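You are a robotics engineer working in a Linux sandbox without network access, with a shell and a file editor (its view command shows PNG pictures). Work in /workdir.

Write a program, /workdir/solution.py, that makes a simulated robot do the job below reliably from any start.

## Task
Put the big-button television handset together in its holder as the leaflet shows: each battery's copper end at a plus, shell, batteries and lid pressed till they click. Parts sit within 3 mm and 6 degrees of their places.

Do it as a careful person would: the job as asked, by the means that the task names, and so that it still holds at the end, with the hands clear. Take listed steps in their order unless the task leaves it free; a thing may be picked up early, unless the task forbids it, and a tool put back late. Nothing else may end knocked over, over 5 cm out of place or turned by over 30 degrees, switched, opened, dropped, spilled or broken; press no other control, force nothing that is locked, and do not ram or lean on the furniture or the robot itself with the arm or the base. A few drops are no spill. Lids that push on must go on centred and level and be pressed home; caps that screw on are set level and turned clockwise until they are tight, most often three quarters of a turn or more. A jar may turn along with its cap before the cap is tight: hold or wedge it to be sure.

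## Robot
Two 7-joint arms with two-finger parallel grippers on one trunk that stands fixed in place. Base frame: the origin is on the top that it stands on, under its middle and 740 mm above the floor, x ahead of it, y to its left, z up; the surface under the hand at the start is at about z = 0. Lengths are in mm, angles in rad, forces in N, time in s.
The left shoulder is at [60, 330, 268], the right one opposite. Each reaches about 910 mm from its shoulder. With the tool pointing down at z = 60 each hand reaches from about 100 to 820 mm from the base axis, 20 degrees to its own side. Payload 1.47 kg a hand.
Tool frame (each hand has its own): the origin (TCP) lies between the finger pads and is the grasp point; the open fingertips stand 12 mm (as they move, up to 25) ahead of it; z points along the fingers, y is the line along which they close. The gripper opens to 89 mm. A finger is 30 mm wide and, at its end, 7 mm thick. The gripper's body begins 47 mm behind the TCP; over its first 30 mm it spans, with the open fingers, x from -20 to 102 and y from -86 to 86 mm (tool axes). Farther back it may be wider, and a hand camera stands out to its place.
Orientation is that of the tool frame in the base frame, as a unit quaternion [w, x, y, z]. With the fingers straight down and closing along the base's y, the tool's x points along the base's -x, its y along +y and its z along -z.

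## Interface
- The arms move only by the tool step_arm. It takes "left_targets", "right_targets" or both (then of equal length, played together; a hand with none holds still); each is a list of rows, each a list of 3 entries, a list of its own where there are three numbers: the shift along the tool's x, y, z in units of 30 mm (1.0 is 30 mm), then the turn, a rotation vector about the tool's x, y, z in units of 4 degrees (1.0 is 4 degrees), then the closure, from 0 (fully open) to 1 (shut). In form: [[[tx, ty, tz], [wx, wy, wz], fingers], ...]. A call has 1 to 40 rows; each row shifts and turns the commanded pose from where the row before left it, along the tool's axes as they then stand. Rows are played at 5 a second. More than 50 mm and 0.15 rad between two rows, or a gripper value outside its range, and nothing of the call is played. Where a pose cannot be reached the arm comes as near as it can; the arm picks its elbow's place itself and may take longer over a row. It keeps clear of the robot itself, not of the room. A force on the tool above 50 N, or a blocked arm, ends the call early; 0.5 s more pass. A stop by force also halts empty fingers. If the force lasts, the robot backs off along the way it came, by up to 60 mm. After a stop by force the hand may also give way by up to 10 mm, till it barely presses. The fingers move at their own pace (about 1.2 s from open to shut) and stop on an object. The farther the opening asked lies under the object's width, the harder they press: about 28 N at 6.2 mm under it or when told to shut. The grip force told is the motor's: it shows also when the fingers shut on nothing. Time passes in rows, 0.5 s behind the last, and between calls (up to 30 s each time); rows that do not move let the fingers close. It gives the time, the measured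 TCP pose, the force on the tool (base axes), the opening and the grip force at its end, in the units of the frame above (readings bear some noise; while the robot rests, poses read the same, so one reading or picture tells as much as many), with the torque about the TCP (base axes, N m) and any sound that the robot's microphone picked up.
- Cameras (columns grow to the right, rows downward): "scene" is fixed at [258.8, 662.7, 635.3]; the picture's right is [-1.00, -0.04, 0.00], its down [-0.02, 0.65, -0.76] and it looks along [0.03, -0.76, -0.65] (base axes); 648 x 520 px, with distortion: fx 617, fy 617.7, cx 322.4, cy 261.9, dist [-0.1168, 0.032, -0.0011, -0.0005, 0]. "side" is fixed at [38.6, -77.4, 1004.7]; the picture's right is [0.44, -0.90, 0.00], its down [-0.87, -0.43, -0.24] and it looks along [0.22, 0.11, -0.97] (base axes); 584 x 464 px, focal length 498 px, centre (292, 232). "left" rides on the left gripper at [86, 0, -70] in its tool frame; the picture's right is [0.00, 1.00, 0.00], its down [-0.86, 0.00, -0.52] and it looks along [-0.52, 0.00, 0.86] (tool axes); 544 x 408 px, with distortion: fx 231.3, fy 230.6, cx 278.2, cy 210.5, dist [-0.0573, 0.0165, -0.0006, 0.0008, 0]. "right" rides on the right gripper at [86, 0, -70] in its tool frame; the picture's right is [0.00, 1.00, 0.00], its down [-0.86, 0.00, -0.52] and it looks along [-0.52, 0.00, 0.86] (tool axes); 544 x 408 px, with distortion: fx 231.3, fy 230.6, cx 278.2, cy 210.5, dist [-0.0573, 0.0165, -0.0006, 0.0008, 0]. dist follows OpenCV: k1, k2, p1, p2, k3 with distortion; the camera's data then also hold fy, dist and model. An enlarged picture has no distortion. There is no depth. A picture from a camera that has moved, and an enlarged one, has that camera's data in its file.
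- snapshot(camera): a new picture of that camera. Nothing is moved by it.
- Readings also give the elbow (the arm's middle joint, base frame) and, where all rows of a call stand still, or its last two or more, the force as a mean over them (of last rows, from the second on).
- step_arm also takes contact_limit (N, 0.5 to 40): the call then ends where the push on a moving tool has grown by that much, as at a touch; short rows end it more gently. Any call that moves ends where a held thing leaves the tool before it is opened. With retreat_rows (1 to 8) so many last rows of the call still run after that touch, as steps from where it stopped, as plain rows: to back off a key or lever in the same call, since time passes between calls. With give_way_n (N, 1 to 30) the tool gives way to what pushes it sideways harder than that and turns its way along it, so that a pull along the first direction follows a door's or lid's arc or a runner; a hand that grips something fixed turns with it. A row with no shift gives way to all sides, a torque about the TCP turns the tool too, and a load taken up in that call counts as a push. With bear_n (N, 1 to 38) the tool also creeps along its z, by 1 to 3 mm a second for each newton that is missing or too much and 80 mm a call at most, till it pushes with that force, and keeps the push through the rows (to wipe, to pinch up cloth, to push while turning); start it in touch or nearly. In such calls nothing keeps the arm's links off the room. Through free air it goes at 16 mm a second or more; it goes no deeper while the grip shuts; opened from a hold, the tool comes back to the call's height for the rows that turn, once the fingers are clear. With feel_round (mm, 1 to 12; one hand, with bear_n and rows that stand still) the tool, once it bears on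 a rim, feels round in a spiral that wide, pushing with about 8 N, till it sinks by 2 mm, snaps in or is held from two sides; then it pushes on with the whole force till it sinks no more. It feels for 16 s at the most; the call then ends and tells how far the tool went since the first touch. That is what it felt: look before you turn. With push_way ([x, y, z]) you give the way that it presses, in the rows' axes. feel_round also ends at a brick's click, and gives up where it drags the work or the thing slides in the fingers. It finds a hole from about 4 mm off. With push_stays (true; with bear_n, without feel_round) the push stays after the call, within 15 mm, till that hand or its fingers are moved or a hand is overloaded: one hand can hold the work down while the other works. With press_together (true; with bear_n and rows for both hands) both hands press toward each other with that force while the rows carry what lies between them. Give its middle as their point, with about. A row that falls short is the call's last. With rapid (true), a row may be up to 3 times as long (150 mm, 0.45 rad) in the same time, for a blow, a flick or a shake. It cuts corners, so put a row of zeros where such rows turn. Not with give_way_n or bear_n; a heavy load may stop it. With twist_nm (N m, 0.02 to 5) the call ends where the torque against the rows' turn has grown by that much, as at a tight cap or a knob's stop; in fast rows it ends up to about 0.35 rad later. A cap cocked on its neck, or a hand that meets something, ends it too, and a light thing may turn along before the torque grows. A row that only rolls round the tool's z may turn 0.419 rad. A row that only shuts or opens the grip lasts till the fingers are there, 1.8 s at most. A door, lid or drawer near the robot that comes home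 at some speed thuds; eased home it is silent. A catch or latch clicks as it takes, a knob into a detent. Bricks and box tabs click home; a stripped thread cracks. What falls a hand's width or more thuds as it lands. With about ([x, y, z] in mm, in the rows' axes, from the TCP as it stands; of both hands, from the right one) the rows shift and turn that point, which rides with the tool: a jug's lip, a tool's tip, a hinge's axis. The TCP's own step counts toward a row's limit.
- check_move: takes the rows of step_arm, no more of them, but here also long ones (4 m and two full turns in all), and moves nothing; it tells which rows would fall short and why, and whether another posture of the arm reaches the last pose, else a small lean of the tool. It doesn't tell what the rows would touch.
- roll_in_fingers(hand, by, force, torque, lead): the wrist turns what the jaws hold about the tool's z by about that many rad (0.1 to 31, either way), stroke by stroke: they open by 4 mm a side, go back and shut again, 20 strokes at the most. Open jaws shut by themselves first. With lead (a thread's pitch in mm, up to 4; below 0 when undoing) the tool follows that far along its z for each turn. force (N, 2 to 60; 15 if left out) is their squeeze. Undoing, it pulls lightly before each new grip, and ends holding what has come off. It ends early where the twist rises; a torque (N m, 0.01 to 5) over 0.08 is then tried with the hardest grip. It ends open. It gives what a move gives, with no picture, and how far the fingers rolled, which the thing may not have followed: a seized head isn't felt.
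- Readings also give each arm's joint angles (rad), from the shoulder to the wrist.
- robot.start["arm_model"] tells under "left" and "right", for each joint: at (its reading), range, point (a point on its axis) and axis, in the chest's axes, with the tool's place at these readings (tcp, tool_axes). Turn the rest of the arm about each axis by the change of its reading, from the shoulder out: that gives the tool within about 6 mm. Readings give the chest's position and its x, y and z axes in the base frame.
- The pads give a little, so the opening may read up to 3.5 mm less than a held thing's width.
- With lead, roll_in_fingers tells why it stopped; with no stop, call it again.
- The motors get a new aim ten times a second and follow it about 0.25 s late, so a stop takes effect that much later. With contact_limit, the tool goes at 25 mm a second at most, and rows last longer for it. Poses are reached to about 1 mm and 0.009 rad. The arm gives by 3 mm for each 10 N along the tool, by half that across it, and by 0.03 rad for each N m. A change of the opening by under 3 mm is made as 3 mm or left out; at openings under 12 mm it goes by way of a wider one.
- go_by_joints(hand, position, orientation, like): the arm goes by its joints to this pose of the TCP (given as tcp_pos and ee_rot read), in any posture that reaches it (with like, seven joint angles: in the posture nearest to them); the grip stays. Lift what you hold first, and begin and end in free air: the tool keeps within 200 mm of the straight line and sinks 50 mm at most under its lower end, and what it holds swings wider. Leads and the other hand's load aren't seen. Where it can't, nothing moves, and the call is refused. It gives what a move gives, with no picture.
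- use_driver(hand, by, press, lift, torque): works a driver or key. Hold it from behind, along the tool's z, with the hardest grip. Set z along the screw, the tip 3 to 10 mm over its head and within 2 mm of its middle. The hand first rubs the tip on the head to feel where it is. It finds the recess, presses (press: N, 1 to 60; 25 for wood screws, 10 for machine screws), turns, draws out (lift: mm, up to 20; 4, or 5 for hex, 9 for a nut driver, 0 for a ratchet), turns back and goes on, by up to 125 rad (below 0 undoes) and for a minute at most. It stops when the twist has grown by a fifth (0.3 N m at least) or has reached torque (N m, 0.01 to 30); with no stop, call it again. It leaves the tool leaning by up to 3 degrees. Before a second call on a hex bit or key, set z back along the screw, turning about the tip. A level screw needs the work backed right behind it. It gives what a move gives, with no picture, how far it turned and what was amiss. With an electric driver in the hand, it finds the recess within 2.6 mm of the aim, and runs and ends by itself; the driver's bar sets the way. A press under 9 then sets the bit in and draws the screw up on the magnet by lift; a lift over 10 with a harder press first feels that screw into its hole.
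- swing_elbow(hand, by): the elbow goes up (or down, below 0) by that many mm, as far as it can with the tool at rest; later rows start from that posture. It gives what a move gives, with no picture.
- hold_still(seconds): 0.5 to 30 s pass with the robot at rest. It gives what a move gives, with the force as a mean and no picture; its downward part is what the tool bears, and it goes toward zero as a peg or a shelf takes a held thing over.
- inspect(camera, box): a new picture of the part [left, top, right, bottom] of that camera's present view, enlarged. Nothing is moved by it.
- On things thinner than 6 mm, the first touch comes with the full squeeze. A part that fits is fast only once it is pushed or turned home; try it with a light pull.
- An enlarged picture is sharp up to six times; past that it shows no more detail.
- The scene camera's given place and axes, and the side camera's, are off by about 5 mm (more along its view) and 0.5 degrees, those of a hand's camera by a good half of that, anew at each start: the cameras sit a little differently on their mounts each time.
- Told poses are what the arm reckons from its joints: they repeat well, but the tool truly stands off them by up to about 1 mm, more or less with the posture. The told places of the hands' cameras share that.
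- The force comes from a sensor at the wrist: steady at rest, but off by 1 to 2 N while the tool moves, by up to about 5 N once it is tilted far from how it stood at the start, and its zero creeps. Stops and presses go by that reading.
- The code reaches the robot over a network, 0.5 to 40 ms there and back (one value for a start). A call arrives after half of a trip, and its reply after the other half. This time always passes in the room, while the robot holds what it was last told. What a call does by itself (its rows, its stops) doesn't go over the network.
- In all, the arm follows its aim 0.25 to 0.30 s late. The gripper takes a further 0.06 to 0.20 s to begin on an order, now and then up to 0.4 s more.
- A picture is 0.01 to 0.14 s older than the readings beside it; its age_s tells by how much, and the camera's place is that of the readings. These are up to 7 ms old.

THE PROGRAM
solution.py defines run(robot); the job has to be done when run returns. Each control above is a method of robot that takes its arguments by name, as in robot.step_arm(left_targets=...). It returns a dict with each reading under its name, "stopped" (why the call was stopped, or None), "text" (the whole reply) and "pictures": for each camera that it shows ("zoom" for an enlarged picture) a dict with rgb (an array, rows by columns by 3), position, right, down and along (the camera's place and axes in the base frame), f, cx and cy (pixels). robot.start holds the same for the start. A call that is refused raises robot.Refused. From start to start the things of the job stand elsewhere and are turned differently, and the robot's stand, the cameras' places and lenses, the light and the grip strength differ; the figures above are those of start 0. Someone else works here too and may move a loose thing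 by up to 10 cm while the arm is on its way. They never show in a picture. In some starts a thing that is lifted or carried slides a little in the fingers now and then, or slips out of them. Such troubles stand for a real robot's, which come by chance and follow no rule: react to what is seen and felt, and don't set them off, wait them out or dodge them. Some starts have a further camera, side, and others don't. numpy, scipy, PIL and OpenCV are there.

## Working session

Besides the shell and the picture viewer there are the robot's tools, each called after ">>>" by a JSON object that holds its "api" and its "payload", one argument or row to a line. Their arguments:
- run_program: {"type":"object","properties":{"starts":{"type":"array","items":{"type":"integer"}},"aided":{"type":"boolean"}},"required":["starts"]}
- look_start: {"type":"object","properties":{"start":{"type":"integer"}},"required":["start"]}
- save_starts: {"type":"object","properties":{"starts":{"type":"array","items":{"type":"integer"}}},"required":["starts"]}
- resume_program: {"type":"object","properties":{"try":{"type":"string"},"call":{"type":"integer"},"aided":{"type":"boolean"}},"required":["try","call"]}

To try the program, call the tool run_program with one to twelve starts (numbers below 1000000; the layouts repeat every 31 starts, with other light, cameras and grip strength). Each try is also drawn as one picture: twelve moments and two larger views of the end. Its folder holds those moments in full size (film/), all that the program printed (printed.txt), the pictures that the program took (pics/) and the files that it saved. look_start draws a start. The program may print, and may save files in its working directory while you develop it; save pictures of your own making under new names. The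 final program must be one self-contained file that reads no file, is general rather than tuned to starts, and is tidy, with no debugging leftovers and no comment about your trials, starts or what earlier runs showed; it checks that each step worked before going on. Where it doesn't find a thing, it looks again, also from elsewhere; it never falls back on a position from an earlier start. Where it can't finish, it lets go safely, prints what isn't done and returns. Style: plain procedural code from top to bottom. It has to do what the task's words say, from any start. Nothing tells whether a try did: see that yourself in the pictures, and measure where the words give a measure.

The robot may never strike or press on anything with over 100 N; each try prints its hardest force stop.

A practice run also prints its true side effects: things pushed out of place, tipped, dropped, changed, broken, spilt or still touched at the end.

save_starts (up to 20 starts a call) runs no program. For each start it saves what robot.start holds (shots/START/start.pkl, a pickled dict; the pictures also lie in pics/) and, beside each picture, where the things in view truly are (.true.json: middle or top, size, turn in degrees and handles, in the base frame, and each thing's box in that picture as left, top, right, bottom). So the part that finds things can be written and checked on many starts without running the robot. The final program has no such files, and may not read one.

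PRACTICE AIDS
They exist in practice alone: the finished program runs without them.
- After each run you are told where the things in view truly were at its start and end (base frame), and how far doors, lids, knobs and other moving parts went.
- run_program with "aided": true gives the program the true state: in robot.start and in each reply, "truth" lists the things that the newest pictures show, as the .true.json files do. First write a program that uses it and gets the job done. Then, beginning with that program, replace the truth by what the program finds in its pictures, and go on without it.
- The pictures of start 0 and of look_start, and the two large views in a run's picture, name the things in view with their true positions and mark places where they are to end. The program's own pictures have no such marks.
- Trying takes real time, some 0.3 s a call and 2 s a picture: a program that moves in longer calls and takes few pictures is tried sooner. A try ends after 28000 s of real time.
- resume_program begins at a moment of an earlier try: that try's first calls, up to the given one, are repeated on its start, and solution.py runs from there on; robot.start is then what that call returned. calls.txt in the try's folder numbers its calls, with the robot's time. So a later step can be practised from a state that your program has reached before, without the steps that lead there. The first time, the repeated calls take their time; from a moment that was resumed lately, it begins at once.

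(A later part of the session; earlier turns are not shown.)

```bash
cd /workdir && sed -n 1,480p solution.py
```

```text
import re
from contextlib import suppress
from copy import copy
from itertools import product
from types import SimpleNamespace

import cv2
import numpy as np
from numpy.linalg import inv, norm
from scipy.optimize import least_squares
from scipy.spatial.transform import Rotation

SIDE = {"left": 1, "right": -1}
OTHER = {"left": "right", "right": "left"}
SHOULDER = {"left": np.array([60.0, 330.0]), "right": np.array([60.0, -330.0])}
CAMERA = np.array([86.0, 0.0, -70.0])
CROSSING = 78
HAND_CORNERS = np.array([(x, side * y, z) for side in (-1, 1) for x, y, z in (
    (110, 20, -55), (110, 20, -95), (20, 65, -47), (-20, 65, -47), (-64, 18, -78), (-45, 45, -200), (45, 45, -200))])
job = SimpleNamespace()


class Unfinished(Exception):
    """The job cannot go on."""


# ---------------------------------------------------------------- poses

def pose(position=(0, 0, 0), yaw=0.0, pitch=0.0):
    """A 4 x 4 pose; the angles are in degrees."""
    out = np.eye(4)
    out[:3, :3] = Rotation.from_euler("ZY", [yaw, pitch], degrees=True).as_matrix()
    out[:3, 3] = position
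    return out


def twist(shift=(0, 0, 0), turn=(0, 0, 0)):
    """A 4 x 4 pose from a shift and a rotation vector."""
    out = pose(shift)
    out[:3, :3] = Rotation.from_rotvec(turn).as_matrix()
    return out


def turn_of(frame):
    return Rotation.from_matrix(frame[:3, :3]).as_rotvec()


def yaw_of(frame):
    """The heading of a frame, from its y axis, which pitching leaves alone."""
    return np.degrees(np.arctan2(-frame[0, 1], frame[1, 1]))


def apply(frame, points):
    return np.asarray(points, float) @ frame[:3, :3].T + frame[:3, 3]


def raised(frame, by):
    return pose((0, 0, by)) @ frame


def backed(frame, by):
    """A hand pose drawn back along the fingers."""
    return frame @ pose((0, 0, -by))


def wrap(degrees, period=360):
    return (degrees + period / 2) % period - period / 2


def hand_pose(position, yaw, lean=0.0):
    """Fingers down, the camera looking towards yaw; a lean of 31 has it look straight down."""
    return pose(position, yaw, 180 + lean)


# ---------------------------------------------------------------- moving

def call(name, **arguments):
    reply = getattr(job.robot, name)(**arguments)
    job.now.update(reply)
    job.clicks += any(sound in str(reply.get("heard")) for sound in ("snap", "click"))
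    return reply


def tool(hand):
    w, x, y, z = job.now[hand + "_ee_rot"]
    return twist(job.now[hand + "_tcp_pos"], Rotation.from_quat([x, y, z, w]).as_rotvec())


def rows_through(hand, frames):
    rows = []
    for here, there in zip([job.aim[hand], *frames], frames):
        step = inv(here) @ there
        rows.append([(step[:3, 3] / 30).tolist(), (np.degrees(turn_of(step)) / 4).tolist(), job.closure[hand]])
    return rows


def winding(hand, frame):
    """How far the wrist is wound from the end of its range, in degrees."""
    out = frame[:2, 3] - SHOULDER[hand]
    return (SIDE[hand] * (yaw_of(frame) - np.degrees(np.arctan2(out[1], out[0]))) + 25) % 360 - 25


def line(start, goal, step, about=0.0):
    """The poses after start on the straight line to goal; it turns the way round that is nearer to about."""
    turn = about + wrap(yaw_of(goal) - yaw_of(start) - about)
    lean = turn_of(inv(pose(yaw=turn) @ start) @ goal)
    shift = goal[:3, 3] - start[:3, 3]
    count = int(max(norm(shift) / step, (abs(np.radians(turn)) + norm(lean)) / 0.14)) + 1
    frames = []
    for part in np.arange(1, count + 1) / count:
        frames.append(pose(yaw=part * turn) @ start @ twist(turn=part * lean))
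        frames[-1][:3, 3] = start[:3, 3] + part * shift
    return frames


def path(hand, goals):
    """The poses from where the hand is by way of the goals, turning as the wrist's range allows."""
    frames = [job.aim[hand]]
    wound = np.degrees(job.now[hand + "_joint angles"][6]) + 160
    for goal in goals:
        step = 24 if job.closure[hand] == 1 else 48
        frames += line(frames[-1], goal, step, SIDE[hand] * (winding(hand, goal) - wound))
        wound = winding(hand, goal)
    return frames[1:]


def play(hand, frames, **options):
    """Plays the poses and keeps track of the arm's aim, which the tool follows only to a millimetre."""
    rows = rows_through(hand, frames)
    for first in range(0, len(rows), 40):
        reply = call("step_arm", **{hand + "_targets": rows[first:first + 40]}, **options)
        if reply["stopped"]:
            break
    error = inv(frames[-1]) @ tool(hand)
    trust = 1 if reply["stopped"] or norm(error[:3, 3]) > 1.6 else 0.35
    job.aim[hand] = frames[-1] @ twist(trust * error[:3, 3], trust * turn_of(error))
    return reply


def intrusion(frame):
    """How deep a hand at that pose is in the room that the table, leaflet, router and wall may take up."""
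    if job.bench is None:
        return 0
    x, y, z = apply(inv(job.bench) @ frame, HAND_CORNERS).T
    leaflet = np.min([y - 140 - 0.68 * z, x - job.leaflet_end + 10, 260 - x], 0)
    router = np.min([y - 125, x - 245, 180 - z], 0)
    return max(leaflet.max(), router.max(), y.max() - 310, 30 - z.min(), 0)


def strain(hand, frame):
    """How unwelcome a hand pose is: 0 is easy, and above 100 it is hardly to be had."""
    wrist, corners = apply(frame, (0, 0, -245)), apply(frame, HAND_CORNERS)
    reach = norm(wrist[:2] - SHOULDER[hand])
    stretch = np.hypot(reach - 76, wrist[2] - 268) + 76
    cramped = max(260 + 0.35 * max(frame[2, 3] - 30, 0) - reach, 0)
    if job.bench is not None and apply(inv(job.bench), (*SHOULDER[hand], 0))[1] > 45:
        cramped *= 3  # the elbow of a folded arm swings out, and this shoulder stands near the wall
    depths = [intrusion(frame), 200 - reach, 185 - norm(wrist[:2] - SHOULDER[OTHER[hand]]),
              *[62 - norm(corners[:, :2] - column, axis=1).min() for column in ((20, 0), *SHOULDER.values())]]
    return cramped + max(stretch - 620, 0) + 0.3 * max(abs(winding(hand, frame) - 140) - 110, 0) + 4 * max(depths)


def effort(hand, frame):
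    """The strain of a pose, plus a little for the turn that leads there."""
    return strain(hand, frame) + 0.05 * abs(winding(hand, frame) - winding(hand, tool(hand)))


def twisted(hand):
    """Whether the arm's first and third joints have turned far against each other."""
    return abs(job.now[hand + "_joint angles"][2]) > 1.5


def change_posture(hand, goal, like):
    """Lifts the hand into free air, then takes it by the joints to the goal, in the posture nearest to like."""
    lift(hand, max(170 - tool(hand)[2, 3], 0))
    x, y, z, w = Rotation.from_matrix(goal[:3, :3]).as_quat().tolist()
    with suppress(job.robot.Refused):
        call("go_by_joints", hand=hand, position=[*goal[:2, 3].tolist(), max(float(goal[2, 3]), 170)],
             orientation=[w, x, y, z], like=like)
        job.aim[hand] = tool(hand)


def straighten(hand):
    """Brings the elbow over the line from the shoulder to the wrist, away from the wall and the joints' limits."""
    if twisted(hand):
        joints = job.now[hand + "_joint angles"]
        change_posture(hand, tool(hand), [joints[0] + joints[2], 0, 0, joints[3], 0, joints[5], joints[6]])
    out = apply(tool(hand), (0, 0, -245))[:2] - SHOULDER[hand]
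    if abs(np.linalg.det([out / norm(out), job.now[hand + "_elbow"][:2] - SHOULDER[hand]])) > 45:
        call("swing_elbow", hand=hand, by=300)


def route(hand, goal, height):
    """The way of least strain to the goal, crossing with the TCP at that height or more."""
    here = job.aim[hand]
    start, end = raised(here, max(height - here[2, 3], 0)), raised(goal, max(height - goal[2, 3], 0))
    spots = [start[:3, 3], end[:3, 3]]
    if job.bench is not None:
        spots.append(apply(job.bench, (0, -40, max(start[2, 3], end[2, 3]))))
    paths = []
    for turning in [[], *[[pose(spot - frame[:3, 3]) @ frame for frame in (start, end)] for spot in spots]]:
        goals = [start, *turning, end, goal]
        paths.append(path(hand, [b for a, b in zip([here] + goals, goals) if not np.allclose(a, b)]) + [goal])
    return min(paths, key=lambda frames: max(strain(hand, frame) for frame in frames) + 0.3 * len(frames))


def in_reach(hand, goal, height, *further):
    """Whether the arm can take its route to the goal and go on to further poses, clear of the robot's body."""
    frames = route(hand, goal, height)
    frames = frames[::len(frames) // 12 + 1]
    reply = job.robot.check_move(**{hand + "_targets": rows_through(hand, [*frames, goal, *further])})
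    last_short = re.search(r"(\d+) \(row", reply["text"])
    return last_short is None or int(last_short[1]) <= len(frames)


def go(hand, goal, height=0.0):
    """Takes the hand to the goal, feeling its way where it passes close to things; tells whether it got there."""
    if intrusion(goal) > 45:
        return False
    for _ in range(2):
        straighten(hand)
        job.way = route(hand, goal, height)
        care = {"contact_limit": 10} if max(map(intrusion, job.way)) > 8 else {}
        if play(hand, job.way, **care)["stopped"]:
            return False
        if not twisted(hand):
            break
    return norm(tool(hand)[:3, 3] - goal[:3, 3]) < 4


def slide(hand, goal):
    """A short, straight move."""
    play(hand, line(job.aim[hand], goal, 12) + [goal])


def lift(hand, by):
    slide(hand, raised(job.aim[hand], by))


def creep(hand, goal, by_way_of=None):
    """Moves gently towards the goal, up to the first touch."""
    frames = [job.aim[hand]] + ([] if by_way_of is None else line(job.aim[hand], by_way_of, 5))
    play(hand, frames[1:] + line(frames[-1], goal, 2) + [goal], contact_limit=4)


def above(hand, frame):
    return tool(hand)[2, 3] - frame[2, 3]


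def bear(hand, force, rows, **options):
    """Pushes along the fingers with that force."""
    play(hand, [job.aim[hand]] * rows, bear_n=force, **options)


def set_opening(hand, opening):
    job.closure[hand] = float(np.clip(1 - opening / 89, 0, 1))
    play(hand, [job.aim[hand]])


def viewpoint(point, distance, yaw, lean=0.0, sight=(-0.3, 0, 0.954)):
    """The hand pose that shows the point along that line of sight, given in the tool's axes."""
    frame = hand_pose((0, 0, 0), yaw, lean)
    frame[:3, 3] = point - apply(frame, CAMERA + distance * np.array(sight) / norm(sight))
    return frame


def park(hand):
    """Takes a hand up and out of the other's way."""
    spots = [hand_pose((*(SHOULDER[hand] + 370 * pose(yaw=way)[:2, 0]), 300), way + 30 * SIDE[hand])
             for way in range(-75, 76, 15)]
    work = apply(job.bench, (0, -40, 0))[:2]
    spot = min(spots, key=lambda frame: strain(hand, frame) - min(norm(frame[:2, 3] - work), 600))
    if norm(tool(hand)[:3, 3] - spot[:3, 3]) > 20:
        go(hand, spot, 200)
    if norm(tool(hand)[:3, 3] - spot[:3, 3]) > 100:
        change_posture(hand, spot, job.robot.start[hand + "_joint angles"])


# ---------------------------------------------------------------- what the things look like
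# A model is a list of convex prisms. A prism's tint is the change of colour on crossing its edge inwards.

DARK, LIGHT = (-0.58, -0.58, -0.58), (0.58, 0.58, 0.58)
WOOD, GREY, TEAL, GREEN = (1, 0, -1), (-1, 0, 1), (-1, 0.6, 0.4), (-1, 1, 0)


def prism(corners, top, height=0.0, tint=(0, 0, 0), axes=np.eye(4)):
    return SimpleNamespace(corners=np.array(corners, float), top=top, bottom=top - height, tint=tint, axes=axes)


def oblong(length, width, x=0.0, y=0.0, radius=0.0):
    corners = []
    for quarter, (i, j) in enumerate([(1, 1), (-1, 1), (-1, -1), (1, -1)]):
        for angle in np.pi / 2 * (quarter + np.linspace(0, 1, 6 if radius else 1)):
            corners.append((x + i * (length / 2 - radius) + radius * np.cos(angle),
                            y + j * (width / 2 - radius) + radius * np.sin(angle)))
    return corners


def disc(diameter, x=0.0, y=0.0):
    return [(x + diameter / 2 * np.cos(a), y + diameter / 2 * np.sin(a)) for a in np.arange(28) * np.pi / 14]


def button(cap, flange, stem):
    return [prism(cap, 6, 4.9), prism(flange, 7.25, 1.25), prism(stem, 15.05, 7.8), prism(disc(5.35), 15.5, tint=DARK)]


SQUARE = button(oblong(12, 12), oblong(16, 16), oblong(8, 8))
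ROCKER = button(oblong(26, 11), oblong(30, 15), oblong(14, 8))
ROUND = button(disc(14), disc(18), oblong(8, 8))
BIG = button(disc(24), disc(28), oblong(12, 12))
BOARD = [prism(oblong(184, 48), 1.6, tint=GREEN), prism(oblong(20, 16, -2), 10.6, 9),
         prism(disc(5, 86, -13), 1.6), prism(disc(5, -86), 1.6),
         *[prism(disc(3.3, 75.4, 5.9 * k), 1.6, tint=LIGHT) for k in range(-3, 4)]]
BACK = [prism(oblong(196, 56, radius=7), 20, 20), prism(oblong(50, 30, 40), 20, tint=LIGHT),
        prism(oblong(47, 39, -49.5), 20)]
BATTERY = [prism(disc(10.1), 11.5, 33.2, TEAL, pose(pitch=90)), prism(disc(10.1), 21.7, 10.2, WOOD, pose(pitch=90))]
LID = [prism(oblong(54.7, 44.7), 3, 2.6), *[prism(oblong(46, 2.5, 0, y), 0, 2.7) for y in (-18, 18)]]
HOLES = [prism(outline, 16.7, tint=WOOD) for outline in (
    disc(25, 2), oblong(27, 12, 40, 12.5), oblong(27, 12, 40, -12.5), disc(15, 73, 11),
    *[oblong(13, 13, x, y) for x in (-58, -30) for y in (-12.5, 12.5)])]
RIM = [prism(oblong(190, 3, 0, y), 23, 6) for y in (-26.5, 26.5)] + [
    prism(oblong(3, 50, x), 23, 6) for x in (-96.5, 96.5)]
POSTS = [prism(disc(size, x, y), top, height) for x, y in ((86, -13), (-86, 0))
         for size, top, height in ((8, 27, 10), (4, 32, 5))]
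SLAB = [prism(oblong(184, 48), 1.6, 1.6)]
PEGS = [prism(oblong(5, 4, x, y), 0, 5) for x in (-13, 13) for y in (-8, 8)]
MAST = [prism(disc(92), 50, 50), prism(oblong(190, 56, -22), 200, 150)]
BENCH = [prism(oblong(3000, 3000), 0, 50), prism(oblong(222, 82), 17, 17),
         *[prism(oblong(222, 16, 0, y), 23, 6) for y in (-33, 33)],
         *[prism(oblong(16, 82, x), 23, 6) for x in (-103, 103)]]


def thing(name, model, colour, patch, seat=(0, 0, 0), **more):
    """A part of the handset.

    colour, patch: the hue and saturation (None is grey) and the size that it shows from above
    base, seat: the part that it goes into, and where
    button: whether it is one of the buttons, which may tumble and are too small to hide their base
    foot, rest: its height on the bare table, and where it is laid out
    handle, tips, shallow: where along it and how high on it the fingertips go, and how much higher they may stay
    widths, play: what the fingers close on, by the hand's turn against it, and how much wider they come down
    faces, tipping: which ways round the hand may stand, and how far it tips the part as it sets it down
    entry, release: how far above its seat it begins to go in, and is let go
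    leeway: how much higher than that it may be let go
    press: the height of its top, if it has to be pressed till it clicks
    spots: where to look at it closely
    place, held: its frame on the bench and in the hand, while these are known
    trail: the frames near which it may have fallen, and may lie anyhow
    way, failed, barred: the way of taking it that is planned, those that did not work and those out of reach"""
    plain = dict(base=None, button=False, symmetry=360, foot=0.0, rest=0.0, handle=0, shallow=2.2, play=14,
                 faces=(0, 180), tipping=0, entry=6, release=-0.5, leeway=3, press=None, spots=[(0, 0)], place=None,
                 held=None, trail=[], way=None, failed=[], barred=[], seated=False)
    return SimpleNamespace(name=name, model=model, colour=colour, patch=np.array(patch), seat=pose(seat),
                           **{**plain, **more})


def handset_parts(shell):
    """The parts in the order of the leaflet's steps."""
    key = dict(base=shell, button=True, tips=9.5, shallow=3.3, release=3.2, leeway=0.7)
    stem = dict(key, symmetry=90, widths={0: 8, 90: 8})
    rocker = dict(key, symmetry=180, widths={0: 8, 90: 14})
    back = thing("back shell", BACK, None, (196, 56), (0, 0, 23), base=shell, widths={0: 56}, tips=7, entry=13,
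                 press=20, spots=[(-55, 0), (50, 0)])
    cell = dict(base=back, foot=5.25, rest=5.25, widths={0: 10.5, 90: 44}, play=7, tips=-3, shallow=1.6, entry=11,
                release=9.5, leeway=1.5, press=5.25)
    return [
        thing("big button", BIG, (265, 0.55), (28, 28), (2, 0, 11), **dict(stem, widths={0: 12, 90: 12})),
        thing("first rocker", ROCKER, None, (30, 15), (40, 12.5, 11), **rocker),
        thing("second rocker", ROCKER, None, (30, 15), (40, -12.5, 11), **rocker),
        thing("round button", ROUND, (1, 0.7), (18, 18), (73, 11, 11), **stem),
        thing("orange button", SQUARE, (23, 0.83), (16, 16), (-30, 12.5, 11), **stem),
        thing("green button", SQUARE, (127, 0.45), (16, 16), (-30, -12.5, 11), **stem),
        thing("yellow button", SQUARE, (47, 0.88), (16, 16), (-58, 12.5, 11), **stem),
        thing("blue button", SQUARE, (222, 0.65), (16, 16), (-58, -12.5, 11), **stem),
        thing("circuit board", BOARD, (140, 0.42), (184, 48), (0, 0, 27), base=shell, rest=12, handle=-2,
              widths={0: 16, 90: 20}, tips=3.2, spots=[(-60, 0), (60, 0)]),
        back,
        thing("first battery", BATTERY, (178, 0.42), (33, 10), (-49.5, -7.2, 14.25), **cell),
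        thing("second battery", BATTERY, (178, 0.42), (33, 10), (-49.5, 7.2, 14.25), **cell),
        thing("battery lid", LID, None, (55, 45), (-49.5, 0, 20), base=back, symmetry=180, foot=3.7, rest=17.8,
              widths={0: 45, 90: 55}, tips=-1, shallow=1.6, release=0, leeway=2.6, press=3.4)]


# ---------------------------------------------------------------- pictures

def camera_pose(picture):
    axes = np.c_[picture["right"], picture["down"], picture["along"]]
    return twist(picture["position"], Rotation.from_matrix(axes).as_rotvec())


def tip_length(opening):
    """How far the fingertips stand ahead of the TCP."""
    return np.interp(opening, (27, 45, 62, 89), (25.3, 23.4, 20.6, 12.2))


def in_front(camera):
    """The fingers that stand in a hand camera's view, as a list of model and frame."""
    if camera not in SIDE:
        return []
    tip, gap = tip_length(job.now[camera + "_opening"]), job.now[camera + "_opening"] + 3
    fingers = [prism(oblong(33, thickness, 0, side * (gap + thickness) / 2), tip - back, 40)
               for side in (-1, 1) for thickness, back in ((7, -0.5), (13, 7), (40, 35))]
    return [(fingers + [prism(oblong(70, 170), -40, 60)], tool(camera))]


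def prepared(picture, camera):
    """A picture with its camera's pose and lens, corrected by the calibration."""
    mount, lens = job.mount.get(camera, (np.eye(4), 1.0))
    smooth = cv2.GaussianBlur(picture["rgb"].astype(np.float32), (0, 0), 1.0)
    return SimpleNamespace(
        rgb=picture["rgb"], smooth=smooth, grain=1.5 + 1.5 * np.median(norm(smooth[2:] - smooth[:-2], axis=2)),
        camera=camera, pose=camera_pose(picture) @ mount, dist=picture.get("dist"), in_front=in_front(camera),
        focal=lens * np.array([picture["f"], picture.get("fy", picture["f"])]),
        centre=np.array([picture["cx"], picture["cy"]]))


def project(picture, points):
    local = apply(inv(picture.pose), points)
    depth = np.maximum(local[..., 2], 1e-3)
    x, y = np.clip(local[..., 0] / depth, -2, 2), np.clip(local[..., 1] / depth, -2, 2)
    if picture.dist is not None:
        k1, k2, p1, p2, k3 = picture.dist
        r2 = x * x + y * y
        radial = 1 + r2 * (k1 + r2 * (k2 + r2 * k3))
        x, y = (x * radial + 2 * p1 * x * y + p2 * (r2 + 2 * x * x),
                y * radial + 2 * p2 * x * y + p1 * (r2 + 2 * y * y))
    return np.stack([x, y], -1) * picture.focal + picture.centre


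def snapshot(camera):
    return prepared(job.robot.snapshot(camera=camera)["pictures"][camera], camera)


def hand_view(hand):
    """Where a hand's camera looks now, without a new picture."""
    view = copy(job.first_views[hand])
    view.pose = tool(hand) @ job.first_views[hand].on_tool @ job.mount[hand][0]
    return view


def enlarge(view, point, span):
    """An enlarged picture, about span mm wide, of what the view shows round the point."""
    size = np.array(view.rgb.shape[1::-1])
    width = span * view.focal[0] / apply(inv(view.pose), point)[2]
    half = np.clip(width / size[0], 1 / 6, 0.9) * size / 2
    middle = np.clip(project(view, point), half, size - half)
    box = np.r_[middle - half, middle + half].round().astype(int).tolist()
    return prepared(job.robot.inspect(camera=view.camera, box=box)["pictures"]["zoom"], view.camera)


# ---------------------------------------------------------------- fitting models to pictures

def hidden(points, eye, model):
    """Which points a prism of the model hides from the eye; all in the model's frame."""
    out = np.zeros(len(points), bool)
    for solid in model:
        if solid.top > solid.bottom:
            start, end = apply(inv(solid.axes), points), apply(inv(solid.axes), eye)
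            sides = np.roll(solid.corners, -1, 0) - solid.corners
            sides = sides[:, ::-1] * (1, -1) / norm(sides, axis=1)[:, None]
            faces = np.vstack([np.c_[sides, np.zeros(len(sides))], (0, 0, 1), (0, 0, -1)])
            limits = np.r_[(sides * solid.corners).sum(1), solid.top, -solid.bottom] - 0.15
            slope = (end - start) @ faces.T + 1e-9
            crossing = (limits - start @ faces.T) / slope
            out |= np.where(slope < 0, crossing, 0).max(1) < np.where(slope > 0, crossing, 1).min(1)
    return out


def prism_edges(solid, eye):
    """Rows of point, outward normal across the line of sight and tint along the edges of a prism."""
    eye = apply(inv(solid.axes), eye)
    low, high = [np.c_[solid.corners, np.full(len(solid.corners), z)] for z in (solid.bottom, solid.top)]
    starts, ends = high, np.roll(high, -1, 0)
    if solid.top > solid.bottom:
        facing = np.cross(ends - high, eye - high)[:, 2] < 0
        upright = (facing != np.roll(facing, 1)) | (len(high) == 4)
        starts, ends = np.vstack([starts, low, low[upright]]), np.vstack([ends, np.roll(low, -1, 0), high[upright]])
    lengths = norm(ends - starts, axis=1)
    counts = np.ceil(np.minimum(lengths / 1.4, 2.2 * np.sqrt(lengths))).astype(int)
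    parts = np.concatenate([(np.arange(count) + 1) / (count + 1) for count in counts])
```

>>> {"api": "run_program", "payload": {
  "starts": [267,268,269,270,271,272,273,274,275,276,277,278]
}}

```text
start 267: the program ran to its end; ended at 524 s after 396 calls; force stops 0; side effects: none; picture: runs/107_start267/film.png
truly, at the start (base frame, mm): round button middle [388.0, 195.0, 8.0], turned -53.0 degrees; rocker button middle [150.0, 103.0, 8.0], turned 3.0 degrees; rocker button middle [389.0, 262.0, 8.0], turned -43.0 degrees; big round button middle [247.0, 79.0, 8.0], turned 121.0 degrees; square button middle [483.0, 163.0, 8.0], turned -81.0 degrees; square button middle [270.0, 159.0, 8.0], turned -160.0 degrees; square button middle [430.0, 144.0, 8.0], turned 132.0 degrees; square button middle [358.0, 114.0, 8.0], turned -68.0 degrees; circuit board middle [463.0, 11.0, 17.0], turned -96.0 degrees; handset back shell middle [175.0, -55.0, 10.0], turned 29.0 degrees; copper-ended battery middle [397.0, -307.0, 5.0], turned -39.0 degrees; copper-ended battery middle [232.0, -218.0, 13.0], turned -87.0 degrees; battery lid middle [297.0, -215.0, 18.0], turned -87.0 degrees; handset front shell middle [355.0, -40.0, 24.0], turned -90.0 degrees; battery rest middle [247.0, -217.0, 9.0], turned -87.0 degrees; ribbed rest middle [463.0, 11.0, 6.0], turned -96.0 degrees
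truly, at the end (base frame, mm): round button middle [366.0, -113.0, 19.0], turned -95.0 degrees; rocker button middle [367.0, -80.0, 19.0], turned -91.0 degrees; rocker button middle [342.0, -80.0, 19.0], turned -91.0 degrees; big round button middle [355.0, -42.0, 19.0], turned 90.0 degrees; square button middle [367.0, -10.0, 19.0], turned -90.0 degrees; square button middle [342.0, -10.0, 19.0], turned -179.0 degrees; square button middle [367.0, 18.0, 19.0], turned 90.0 degrees; square button middle [342.0, 18.0, 19.0], turned -90.0 degrees; circuit board middle [355.0, -40.0, 32.0], turned -90.0 degrees; handset back shell middle [355.0, -40.0, 33.0], turned -90.0 degrees; copper-ended battery middle [362.0, 9.0, 37.0], turned 89.0 degrees; copper-ended battery middle [348.0, 9.0, 37.0], turned -91.0 degrees; battery lid middle [355.0, 9.0, 43.0], turned -90.0 degrees; network plug middle [410.0, -523.0, 7.0], turned -90.0 degrees; video lead middle [294.0, -405.0, 3.0]; video plug middle [408.0, -457.0, 6.0], turned -90.0 degrees
The handset is put together.

start 268: the program ran to its end; ended at 460 s after 342 calls; force stops 0; side effects: none; picture: runs/107_start268/film.png
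truly, at the start (base frame, mm): round button middle [432.0, 130.0, 8.0], turned 17.0 degrees; rocker button middle [245.0, 164.0, 8.0], turned 102.0 degrees; rocker button middle [498.0, 138.0, 8.0], turned -121.0 degrees; big round button middle [282.0, 77.0, 8.0], turned -107.0 degrees; square button middle [419.0, 216.0, 8.0], turned -130.0 degrees; square button middle [279.0, -87.0, 8.0], turned -62.0 degrees; square button middle [329.0, 119.0, 8.0], turned -115.0 degrees; square button middle [388.0, 119.0, 8.0], turned -54.0 degrees; circuit board middle [453.0, -4.0, 17.0], turned -83.0 degrees; handset back shell middle [136.0, 49.0, 10.0], turned 64.0 degrees; copper-ended battery middle [284.0, -177.0, 5.0], turned -137.0 degrees; copper-ended battery middle [348.0, -275.0, 13.0], turned -88.0 degrees; battery lid middle [413.0, -272.0, 18.0], turned -88.0 degrees; handset front shell middle [355.0, -40.0, 24.0], turned -90.0 degrees; battery rest middle [363.0, -274.0, 9.0], turned -88.0 degrees; ribbed rest middle [453.0, -4.0, 6.0], turned -83.0 degrees
truly, at the end (base frame, mm): round button middle [367.0, -112.0, 19.0], turned 1.0 degrees; rocker button middle [368.0, -79.0, 19.0], turned 90.0 degrees; rocker button middle [343.0, -79.0, 19.0], turned -89.0 degrees; big round button middle [356.0, -41.0, 19.0], turned -91.0 degrees; square button middle [368.0, -9.0, 19.0], turned 177.0 degrees; square button middle [343.0, -9.0, 19.0], turned -90.0 degrees; square button middle [368.0, 19.0, 19.0], turned -92.0 degrees; square button middle [343.0, 19.0, 19.0], turned -89.0 degrees; circuit board middle [355.0, -39.0, 32.0], turned -90.0 degrees; handset back shell middle [356.0, -39.0, 33.0], turned -90.0 degrees; copper-ended battery middle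 [348.0, 10.0, 37.0], turned -90.0 degrees; copper-ended battery middle [362.0, 10.0, 37.0], turned 90.0 degrees; battery lid middle [355.0, 10.0, 43.0], turned -90.0 degrees; network plug middle [410.0, -523.0, 7.0], turned -90.0 degrees; video lead middle [294.0, -405.0, 3.0]
The handset is put together.

start 269: the program ran to its end; ended at 430 s after 346 calls; force stops 0; side effects: none; picture: runs/107_start269/film.png
truly, at the start (base frame, mm): round button middle [454.0, -21.0, 8.0], turned -100.0 degrees; rocker button middle [266.0, 64.0, 8.0], turned 147.0 degrees; rocker button middle [404.0, 88.0, 8.0], turned -94.0 degrees; big round button middle [214.0, -81.0, 8.0], turned -115.0 degrees; square button middle [425.0, 140.0, 8.0], turned -21.0 degrees; square button middle [302.0, -19.0, 8.0], turned 80.0 degrees; square button middle [318.0, 127.0, 8.0], turned 105.0 degrees; square button middle [393.0, 44.0, 8.0], turned 27.0 degrees; circuit board middle [443.0, -169.0, 17.0], turned -90.0 degrees; handset back shell middle [135.0, -149.0, 10.0], turned -3.0 degrees; copper-ended battery middle [220.0, -331.0, 5.0], turned 61.0 degrees; copper-ended battery middle [334.0, -288.0, 13.0], turned 156.0 degrees; battery lid middle [405.0, -325.0, 18.0], turned -90.0 degrees; network plug middle [410.0, -623.0, 7.0], turned -90.0 degrees; handset leaflet middle [604.0, -52.0, 133.0], turned -90.0 degrees; video lead middle [293.0, -505.0, 3.0]
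truly, at the end (base frame, mm): round button middle [367.0, -212.0, 19.0], turned 175.0 degrees; rocker button middle [343.0, -179.0, 19.0], turned 89.0 degrees; rocker button middle [368.0, -179.0, 19.0], turned -90.0 degrees; big round button middle [356.0, -141.0, 19.0], turned -179.0 degrees; square button middle [368.0, -109.0, 19.0], turned 0.0 degrees; square button middle [343.0, -109.0, 19.0], turned 90.0 degrees; square button middle [368.0, -81.0, 19.0], turned 90.0 degrees; square button middle [343.0, -81.0, 19.0], turned 0.0 degrees; circuit board middle [356.0, -139.0, 32.0], turned -90.0 degrees; handset back shell middle [356.0, -139.0, 33.0], turned -90.0 degrees; copper-ended battery middle [363.0, -90.0, 37.0], turned 91.0 degrees; copper-ended battery middle [348.0, -90.0, 37.0], turned -90.0 degrees; battery lid middle [356.0, -90.0, 43.0], turned -90.0 degrees; video lead middle [293.0, -505.0, 3.0]; network plug middle [410.0, -623.0, 7.0], turned -90.0 degrees; video plug middle [407.0, -557.0, 6.0], turned -90.0 degrees
The handset is put together.

start 270: the program ran to its end; ended at 379 s after 304 calls; force stops 0; side effects: none; picture: runs/107_start270/film.png
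truly, at the start (base frame, mm): round button middle [573.0, -196.0, 8.0], turned 111.0 degrees; rocker button middle [402.0, -174.0, 8.0], turned 77.0 degrees; rocker button middle [472.0, -197.0, 8.0], turned 162.0 degrees; big round button middle [449.0, -286.0, 8.0], turned 46.0 degrees; square button middle [525.0, -154.0, 8.0], turned -2.0 degrees; square button middle [373.0, -340.0, 8.0], turned -51.0 degrees; square button middle [367.0, -221.0, 8.0], turned -139.0 degrees; square button middle [544.0, -232.0, 8.0], turned 42.0 degrees; circuit board middle [668.0, -300.0, 17.0], turned -48.0 degrees; handset back shell middle [459.0, -531.0, 10.0], turned -36.0 degrees; copper-ended battery middle [613.0, -609.0, 13.0], turned -50.0 degrees; copper-ended battery middle [687.0, -620.0, 5.0], turned 41.0 degrees; battery lid middle [697.0, -538.0, 18.0], turned -50.0 degrees; handset front shell middle [598.0, -378.0, 24.0], turned -45.0 degrees; battery rest middle [658.0, -570.0, 9.0], turned -50.0 degrees
truly, at the end (base frame, mm): round button middle [658.0, -422.0, 19.0], turned 47.0 degrees; rocker button middle [618.0, -415.0, 19.0], turned -45.0 degrees; rocker button middle [636.0, -398.0, 19.0], turned 135.0 degrees; big round button middle [600.0, -380.0, 19.0], turned 47.0 degrees; square button middle [586.0, -348.0, 19.0], turned -45.0 degrees; square button middle [568.0, -366.0, 19.0], turned -45.0 degrees; square button middle [566.0, -328.0, 19.0], turned -135.0 degrees; square button middle [548.0, -346.0, 19.0], turned 45.0 degrees; circuit board middle [598.0, -378.0, 32.0], turned -45.0 degrees; handset back shell middle [598.0, -378.0, 33.0], turned -45.0 degrees; copper-ended battery middle [568.0, -338.0, 37.0], turned 135.0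 degrees; copper-ended battery middle [558.0, -348.0, 37.0], turned -45.0 degrees; battery lid middle [563.0, -343.0, 43.0], turned -45.0 degrees
The handset is put together.

start 271: the program ran to its end; ended at 449 s after 352 calls; force stops 0; side effects: none; picture: runs/107_start271/film.png
truly, at the start (base frame, mm): round button middle [513.0, -188.0, 8.0], turned 78.0 degrees; rocker button middle [305.0, -398.0, 8.0], turned 174.0 degrees; rocker button middle [488.0, -109.0, 8.0], turned -38.0 degrees; big round button middle [373.0, -303.0, 8.0], turned -65.0 degrees; square button middle [355.0, -161.0, 8.0], turned 94.0 degrees; square button middle [361.0, -357.0, 8.0], turned -175.0 degrees; square button middle [318.0, -312.0, 8.0], turned -2.0 degrees; square button middle [446.0, -181.0, 8.0], turned -32.0 degrees; circuit board middle [651.0, -276.0, 17.0], turned -47.0 degrees; handset back shell middle [420.0, -479.0, 10.0], turned -156.0 degrees; copper-ended battery middle [560.0, -654.0, 5.0], turned 128.0 degrees; copper-ended battery middle [745.0, -541.0, 5.0], turned 141.0 degrees; battery lid middle [717.0, -445.0, 18.0], turned -49.0 degrees; handset front shell middle [562.0, -343.0, 24.0], turned -45.0 degrees; handset leaflet middle [767.0, -189.0, 133.0], turned -44.0 degrees; ribbed rest middle [651.0, -276.0, 6.0], turned -47.0 degrees
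truly, at the end (base frame, mm): round button middle [622.0, -387.0, 19.0], turned 44.0 degrees; rocker button middle [600.0, -363.0, 19.0], turned 135.0 degrees; rocker button middle [582.0, -380.0, 19.0], turned -45.0 degrees; big round button middle [564.0, -345.0, 19.0], turned -45.0 degrees; square button middle [551.0, -313.0, 19.0], turned 45.0 degrees; square button middle [533.0, -331.0, 19.0], turned -136.0 degrees; square button middle [531.0, -293.0, 19.0], turned -44.0 degrees; square button middle [513.0, -311.0, 19.0], turned -45.0 degrees; circuit board middle [563.0, -343.0, 32.0], turned -45.0 degrees; handset back shell middle [563.0, -343.0, 33.0], turned -45.0 degrees; copper-ended battery middle [533.0, -303.0, 37.0], turned 135.0 degrees; copper-ended battery middle [523.0, -313.0, 37.0], turned -45.0 degrees; battery lid middle [528.0, -308.0, 43.0], turned -45.0 degrees
The handset is put together.

start 272: the program ran to its end; ended at 434 s after 336 calls; force stops 0; side effects: none; picture: runs/107_start272/film.png
truly, at the start (base frame, mm): round button middle [448.0, 125.0, 8.0], turned -17.0 degrees; rocker button middle [111.0, 97.0, 8.0], turned 115.0 degrees; rocker button middle [448.0, 201.0, 8.0], turned -112.0 degrees; big round button middle [281.0, 139.0, 8.0], turned -20.0 degrees; square button middle [310.0, 219.0, 8.0], turned 141.0 degrees; square button middle [277.0, -37.0, 8.0], turned 21.0 degrees; square button middle [377.0, 218.0, 8.0], turned -66.0 degrees; square button middle [398.0, 137.0, 8.0], turned -89.0 degrees; circuit board middle [447.0, -19.0, 17.0], turned -94.0 degrees; handset back shell middle [192.0, 10.0, 10.0], turned 101.0 degrees; copper-ended battery middle [235.0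, -179.0, 10.0], turned 22.0 degrees; copper-ended battery middle [194.0, -286.0, 5.0], turned 34.0 degrees; battery lid middle [379.0, -214.0, 18.0], turned -94.0 degrees; handset leaflet middle [609.0, -61.0, 133.0], turned -87.0 degrees; ribbed rest middle [447.0, -19.0, 6.0], turned -94.0 degrees; handset front shell middle [355.0, -40.0, 24.0], turned -90.0 degrees
truly, at the end (base frame, mm): round button middle [367.0, -113.0, 19.0], turned 0.0 degrees; rocker button middle [368.0, -80.0, 19.0], turned 90.0 degrees; rocker button middle [343.0, -80.0, 19.0], turned -90.0 degrees; big round button middle [356.0, -42.0, 19.0], turned 0.0 degrees; square button middle [368.0, -9.0, 19.0], turned 90.0 degrees; square button middle [343.0, -9.0, 19.0], turned 0.0 degrees; square button middle [368.0, 19.0, 19.0], turned -90.0 degrees; square button middle [343.0, 19.0, 19.0], turned -90.0 degrees; circuit board middle [356.0, -39.0, 32.0], turned -90.0 degrees; handset back shell middle [356.0, -39.0, 33.0], turned -90.0 degrees; copper-ended battery middle [363.0, 10.0, 37.0], turned 90.0 degrees; copper-ended battery middle [348.0, 10.0, 37.0], turned -90.0 degrees; battery lid middle [356.0, 10.0, 43.0], turned -90.0 degrees; network plug middle [410.0, -523.0, 7.0], turned -90.0 degrees; video lead middle [294.0, -405.0, 3.0]
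The handset is put together.

start 273: the program ran to its end; ended at 524 s after 383 calls; force stops 0; side effects: none; picture: runs/107_start273/film.png
truly, at the start (base frame, mm): round button middle [444.0, 104.0, 8.0], turned -113.0 degrees; rocker button middle [122.0, 183.0, 8.0], turned 1.0 degrees; rocker button middle [374.0, 172.0, 8.0], turned -13.0 degrees; big round button middle [325.0, 127.0, 8.0], turned -170.0 degrees; square button middle [432.0, 142.0, 8.0], turned 76.0 degrees; square button middle [254.0, 158.0, 8.0], turned -115.0 degrees; square button middle [365.0, 213.0, 8.0], turned -109.0 degrees; square button middle [380.0, 117.0, 8.0], turned 121.0 degrees; circuit board middle [453.0, -29.0, 17.0], turned -91.0 degrees; handset back shell middle [181.0, -35.0, 10.0], turned -100.0 degrees; copper-ended battery middle [145.0, -236.0, 5.0], turned 80.0 degrees; copper-ended battery middle [246.0, -321.0, 5.0], turned 130.0 degrees; battery lid middle [362.0, -222.0, 18.0], turned -92.0 degrees; handset front shell middle [355.0, -40.0, 24.0], turned -90.0 degrees; battery rest middle [312.0, -221.0, 9.0], turned -92.0 degrees; handset leaflet middle [615.0, -55.0, 133.0], turned -93.0 degrees
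truly, at the end (base frame, mm): round button middle [367.0, -113.0, 19.0], turned -92.0 degrees; rocker button middle [343.0, -80.0, 19.0], turned -90.0 degrees; rocker button middle [368.0, -80.0, 19.0], turned 90.0 degrees; big round button middle [355.0, -42.0, 19.0], turned 180.0 degrees; square button middle [368.0, -10.0, 19.0], turned 91.0 degrees; square button middle [343.0, -10.0, 19.0], turned -90.0 degrees; square button middle [368.0, 18.0, 19.0], turned -90.0 degrees; square button middle [343.0, 18.0, 19.0], turned 90.0 degrees; circuit board middle [356.0, -40.0, 32.0], turned -90.0 degrees; handset back shell middle [356.0, -40.0, 33.0], turned -90.0 degrees; copper-ended battery middle [348.0, 9.0, 37.0], turned -89.0 degrees; copper-ended battery middle [363.0, 9.0, 37.0], turned 90.0 degrees; battery lid middle [355.0, 9.0, 44.0], turned -90.0 degrees; network plug middle [410.0, -523.0, 7.0], turned -90.0 degrees; video lead middle [294.0, -405.0, 3.0]
The handset is put together.

start 274: the program ran to its end; ended at 390 s after 317 calls; force stops 0; side effects: none; picture: runs/107_start274/film.png
truly, at the start (base frame, mm): round button middle [402.0, 153.0, 8.0], turned 38.0 degrees; rocker button middle [167.0, 239.0, 8.0], turned -95.0 degrees; rocker button middle [327.0, 254.0, 8.0], turned -82.0 degrees; big round button middle [204.0, 100.0, 8.0], turned -124.0 degrees; square button middle [448.0, 249.0, 8.0], turned -33.0 degrees; square button middle [108.0, 128.0, 8.0], turned -53.0 degrees; square button middle [250.0, 203.0, 8.0], turned -8.0 degrees; square button middle [326.0, 198.0, 8.0], turned -122.0 degrees; circuit board middle [409.0, 6.0, 17.0], turned -89.0 degrees; handset back shell middle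 [125.0, -56.0, 10.0], turned -98.0 degrees; copper-ended battery middle [211.0, -236.0, 5.0], turned 133.0 degrees; copper-ended battery middle [340.0, -163.0, 13.0], turned -80.0 degrees; battery lid middle [389.0, -162.0, 18.0], turned -82.0 degrees; battery rest middle [340.0, -168.0, 9.0], turned -82.0 degrees; router middle [524.0, -288.0, 80.0], turned -90.0 degrees; handset leaflet middle [569.0, 6.0, 133.0], turned -88.0 degrees
truly, at the end (base frame, mm): round button middle [316.0, -63.0, 19.0], turned -10.0 degrees; rocker button middle [292.0, -30.0, 19.0], turned -90.0 degrees; rocker button middle [317.0, -30.0, 19.0], turned -90.0 degrees; big round button middle [305.0, 8.0, 19.0], turned -90.0 degrees; square button middle [317.0, 40.0, 19.0], turned 0.0 degrees; square button middle [292.0, 40.0, 19.0], turned 0.0 degrees; square button middle [318.0, 68.0, 19.0], turned -1.0 degrees; square button middle [292.0, 68.0, 19.0], turned 180.0 degrees; circuit board middle [305.0, 10.0, 32.0], turned -90.0 degrees; handset back shell middle [305.0, 10.0, 33.0], turned -90.0 degrees; copper-ended battery middle [298.0, 59.0, 37.0], turned -90.0 degrees; copper-ended battery middle [312.0, 59.0, 37.0], turned 90.0 degrees; battery lid middle [305.0, 59.0, 43.0], turned -90.0 degrees; network plug middle [360.0, -473.0, 7.0], turned -90.0 degrees
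The handset is put together.

start 275: the program ran to its end; ended at 421 s after 327 calls; force stops 0; side effects: none; picture: runs/107_start275/film.png
truly, at the start (base frame, mm): round button middle [441.0, 128.0, 8.0], turned -25.0 degrees; rocker button middle [144.0, 117.0, 8.0], turned -87.0 degrees; rocker button middle [395.0, 112.0, 8.0], turned 55.0 degrees; big round button middle [340.0, 110.0, 8.0], turned -72.0 degrees; square button middle [380.0, 201.0, 8.0], turned 133.0 degrees; square button middle [240.0, 107.0, 8.0], turned 15.0 degrees; square button middle [241.0, 177.0, 8.0], turned 25.0 degrees; square button middle [445.0, 84.0, 8.0], turned 108.0 degrees; circuit board middle [459.0, -57.0, 17.0], turned -89.0 degrees; handset back shell middle [173.0, -47.0, 10.0], turned -149.0 degrees; copper-ended battery middle [247.0, -154.0, 5.0], turned 37.0 degrees; copper-ended battery middle [446.0, -285.0, 5.0], turned 178.0 degrees; battery lid middle [359.0, -220.0, 18.0], turned -91.0 degrees; battery rest middle [309.0, -219.0, 9.0], turned -91.0 degrees; handset front shell middle [355.0, -40.0, 24.0], turned -90.0 degrees; handset leaflet middle [600.0, -24.0, 133.0], turned -89.0 degrees
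truly, at the end (base frame, mm): round button middle [367.0, -112.0, 19.0], turned 2.0 degrees; rocker button middle [343.0, -79.0, 19.0], turned -90.0 degrees; rocker button middle [368.0, -79.0, 19.0], turned 90.0 degrees; big round button middle [356.0, -41.0, 19.0], turned -89.0 degrees; square button middle [368.0, -9.0, 19.0], turned 90.0 degrees; square button middle [343.0, -9.0, 19.0], turned -1.0 degrees; square button middle [368.0, 19.0, 19.0], turned 0.0 degrees; square button middle [343.0, 19.0, 19.0], turned 90.0 degrees; circuit board middle [356.0, -39.0, 32.0], turned -90.0 degrees; handset back shell middle [356.0, -39.0, 33.0], turned -90.0 degrees; copper-ended battery middle [349.0, 10.0, 37.0], turned -90.0 degrees; copper-ended battery middle [363.0, 10.0, 37.0], turned 90.0 degrees; battery lid middle [356.0, 10.0, 43.0], turned -90.0 degrees; network plug middle [410.0, -523.0, 7.0], turned -90.0 degrees; video lead middle [294.0, -405.0, 3.0]
The handset is put together.

start 276: the program ran to its end; ended at 401 s after 322 calls; force stops 0; side effects: none; picture: runs/107_start276/film.png
truly, at the start (base frame, mm): round button middle [410.0, 190.0, 8.0], turned -91.0 degrees; rocker button middle [237.0, 174.0, 8.0], turned 32.0 degrees; rocker button middle [450.0, 93.0, 8.0], turned 32.0 degrees; big round button middle [280.0, 98.0, 8.0], turned -116.0 degrees; square button middle [457.0, 155.0, 8.0], turned 117.0 degrees; square button middle [130.0, 109.0, 8.0], turned 18.0 degrees; square button middle [424.0, 225.0, 8.0], turned -91.0 degrees; square button middle [385.0, 128.0, 8.0], turned -42.0 degrees; circuit board middle [445.0, -65.0, 17.0], turned -90.0 degrees; handset back shell middle [159.0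, -18.0, 10.0], turned 56.0 degrees; copper-ended battery middle [256.0, -213.0, 13.0], turned -93.0 degrees; copper-ended battery middle [415.0, -292.0, 5.0], turned -140.0 degrees; battery lid middle [365.0, -218.0, 18.0], turned -93.0 degrees; handset leaflet middle [613.0, -44.0, 133.0], turned -93.0 degrees; ribbed rest middle [445.0, -65.0, 6.0], turned -90.0 degrees; handset front shell middle [355.0, -40.0, 24.0], turned -90.0 degrees
truly, at the end (base frame, mm): round button middle [365.0, -112.0, 19.0], turned -88.0 degrees; rocker button middle [367.0, -79.0, 19.0], turned 90.0 degrees; rocker button middle [342.0, -79.0, 19.0], turned 90.0 degrees; big round button middle [355.0, -41.0, 19.0], turned -90.0 degrees; square button middle [367.0, -9.0, 19.0], turned 91.0 degrees; square button middle [342.0, -9.0, 19.0], turned 2.0 degrees; square button middle [367.0, 19.0, 19.0], turned -90.0 degrees; square button middle [342.0, 19.0, 19.0], turned -90.0 degrees; circuit board middle [355.0, -39.0, 32.0], turned -90.0 degrees; handset back shell middle [354.0, -39.0, 33.0], turned -90.0 degrees; copper-ended battery middle [347.0, 10.0, 37.0], turned -90.0 degrees; copper-ended battery middle [362.0, 10.0, 37.0], turned 90.0 degrees; battery lid middle [354.0, 10.0, 43.0], turned -90.0 degrees; network plug middle [410.0, -523.0, 7.0], turned -90.0 degrees; video lead middle [294.0, -405.0, 3.0]
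The handset is put together.

start 277: the program ran to its end; ended at 393 s after 326 calls; force stops 0; side effects: none; picture: runs/107_start277/film.png
truly, at the start (base frame, mm): round button middle [430.0, 124.0, 8.0], turned -33.0 degrees; rocker button middle [287.0, 82.0, 8.0], turned -76.0 degrees; rocker button middle [477.0, 178.0, 8.0], turned 1.0 degrees; big round button middle [189.0, 12.0, 8.0], turned -100.0 degrees; square button middle [407.0, 192.0, 8.0], turned 162.0 degrees; square button middle [220.0, 64.0, 8.0], turned 163.0 degrees; square button middle [270.0, 156.0, 8.0], turned 133.0 degrees; square button middle [352.0, 147.0, 8.0], turned 32.0 degrees; circuit board middle [447.0, -15.0, 17.0], turned -92.0 degrees; handset back shell middle [171.0, -130.0, 10.0], turned -77.0 degrees; copper-ended battery middle [340.0, -240.0, 13.0], turned 169.0 degrees; copper-ended battery middle [233.0, -306.0, 5.0], turned 169.0 degrees; battery lid middle [438.0, -202.0, 18.0], turned -88.0 degrees; battery rest middle [388.0, -204.0, 9.0], turned -88.0 degrees; handset leaflet middle [617.0, -62.0, 133.0], turned -90.0 degrees; router middle [574.0, -338.0, 80.0], turned -90.0 degrees
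truly, at the end (base frame, mm): round button middle [367.0, -112.0, 19.0], turned -92.0 degrees; rocker button middle [368.0, -79.0, 19.0], turned -90.0 degrees; rocker button middle [343.0, -79.0, 19.0], turned -91.0 degrees; big round button middle [355.0, -41.0, 19.0], turned -90.0 degrees; square button middle [368.0, -9.0, 19.0], turned -179.0 degrees; square button middle [343.0, -9.0, 19.0], turned 180.0 degrees; square button middle [368.0, 19.0, 19.0], turned 89.0 degrees; square button middle [343.0, 19.0, 19.0], turned 0.0 degrees; circuit board middle [356.0, -39.0, 32.0], turned -90.0 degrees; handset back shell middle [356.0, -39.0, 33.0], turned -90.0 degrees; copper-ended battery middle [349.0, 10.0, 37.0], turned -90.0 degrees; copper-ended battery middle [363.0, 10.0, 37.0], turned 90.0 degrees; battery lid middle [356.0, 10.0, 43.0], turned -90.0 degrees; network plug middle [410.0, -523.0, 7.0], turned -90.0 degrees; video lead middle [294.0, -405.0, 3.0]
The handset is put together.

start 278: the program ran to its end; ended at 451 s after 350 calls; force stops 0; side effects: none; picture: runs/107_start278/film.png
truly, at the start (base frame, mm): round button middle [456.0, 77.0, 8.0], turned 8.0 degrees; rocker button middle [255.0, 152.0, 8.0], turned -155.0 degrees; rocker button middle [378.0, 152.0, 8.0], turned -112.0 degrees; big round button middle [312.0, 124.0, 8.0], turned -54.0 degrees; square button middle [450.0, 238.0, 8.0], turned 173.0 degrees; square button middle [124.0, -71.0, 8.0], turned 96.0 degrees; square button middle [248.0, 201.0, 8.0], turned 2.0 degrees; square button middle [260.0, 32.0, 8.0], turned -10.0 degrees; circuit board middle [462.0, -48.0, 17.0], turned -89.0 degrees; handset back shell middle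 [211.0, -97.0, 10.0], turned 89.0 degrees; copper-ended battery middle [137.0, -138.0, 5.0], turned -155.0 degrees; copper-ended battery middle [389.0, -286.0, 10.0], turned 120.0 degrees; battery lid middle [452.0, -222.0, 18.0], turned -79.0 degrees; handset front shell middle [355.0, -40.0, 24.0], turned -90.0 degrees; battery rest middle [403.0, -231.0, 9.0], turned -79.0 degrees; handset leaflet middle [617.0, -41.0, 133.0], turned -92.0 degrees
truly, at the end (base frame, mm): round button middle [367.0, -112.0, 19.0], turned 0.0 degrees; rocker button middle [343.0, -79.0, 19.0], turned 90.0 degrees; rocker button middle [368.0, -79.0, 19.0], turned -90.0 degrees; big round button middle [355.0, -41.0, 19.0], turned -89.0 degrees; square button middle [368.0, -9.0, 19.0], turned 180.0 degrees; square button middle [343.0, -9.0, 19.0], turned 90.0 degrees; square button middle [368.0, 19.0, 19.0], turned 0.0 degrees; square button middle [343.0, 19.0, 19.0], turned 0.0 degrees; circuit board middle [355.0, -39.0, 32.0], turned -90.0 degrees; handset back shell middle [356.0, -39.0, 33.0], turned -90.0 degrees; copper-ended battery middle [348.0, 10.0, 37.0], turned -90.0 degrees; copper-ended battery middle [363.0, 10.0, 37.0], turned 90.0 degrees; battery lid middle [355.0, 10.0, 43.0], turned -90.0 degrees; network plug middle [410.0, -523.0, 7.0], turned -90.0 degrees; video lead middle [293.0, -405.0, 3.0]
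The handset is put together.
```

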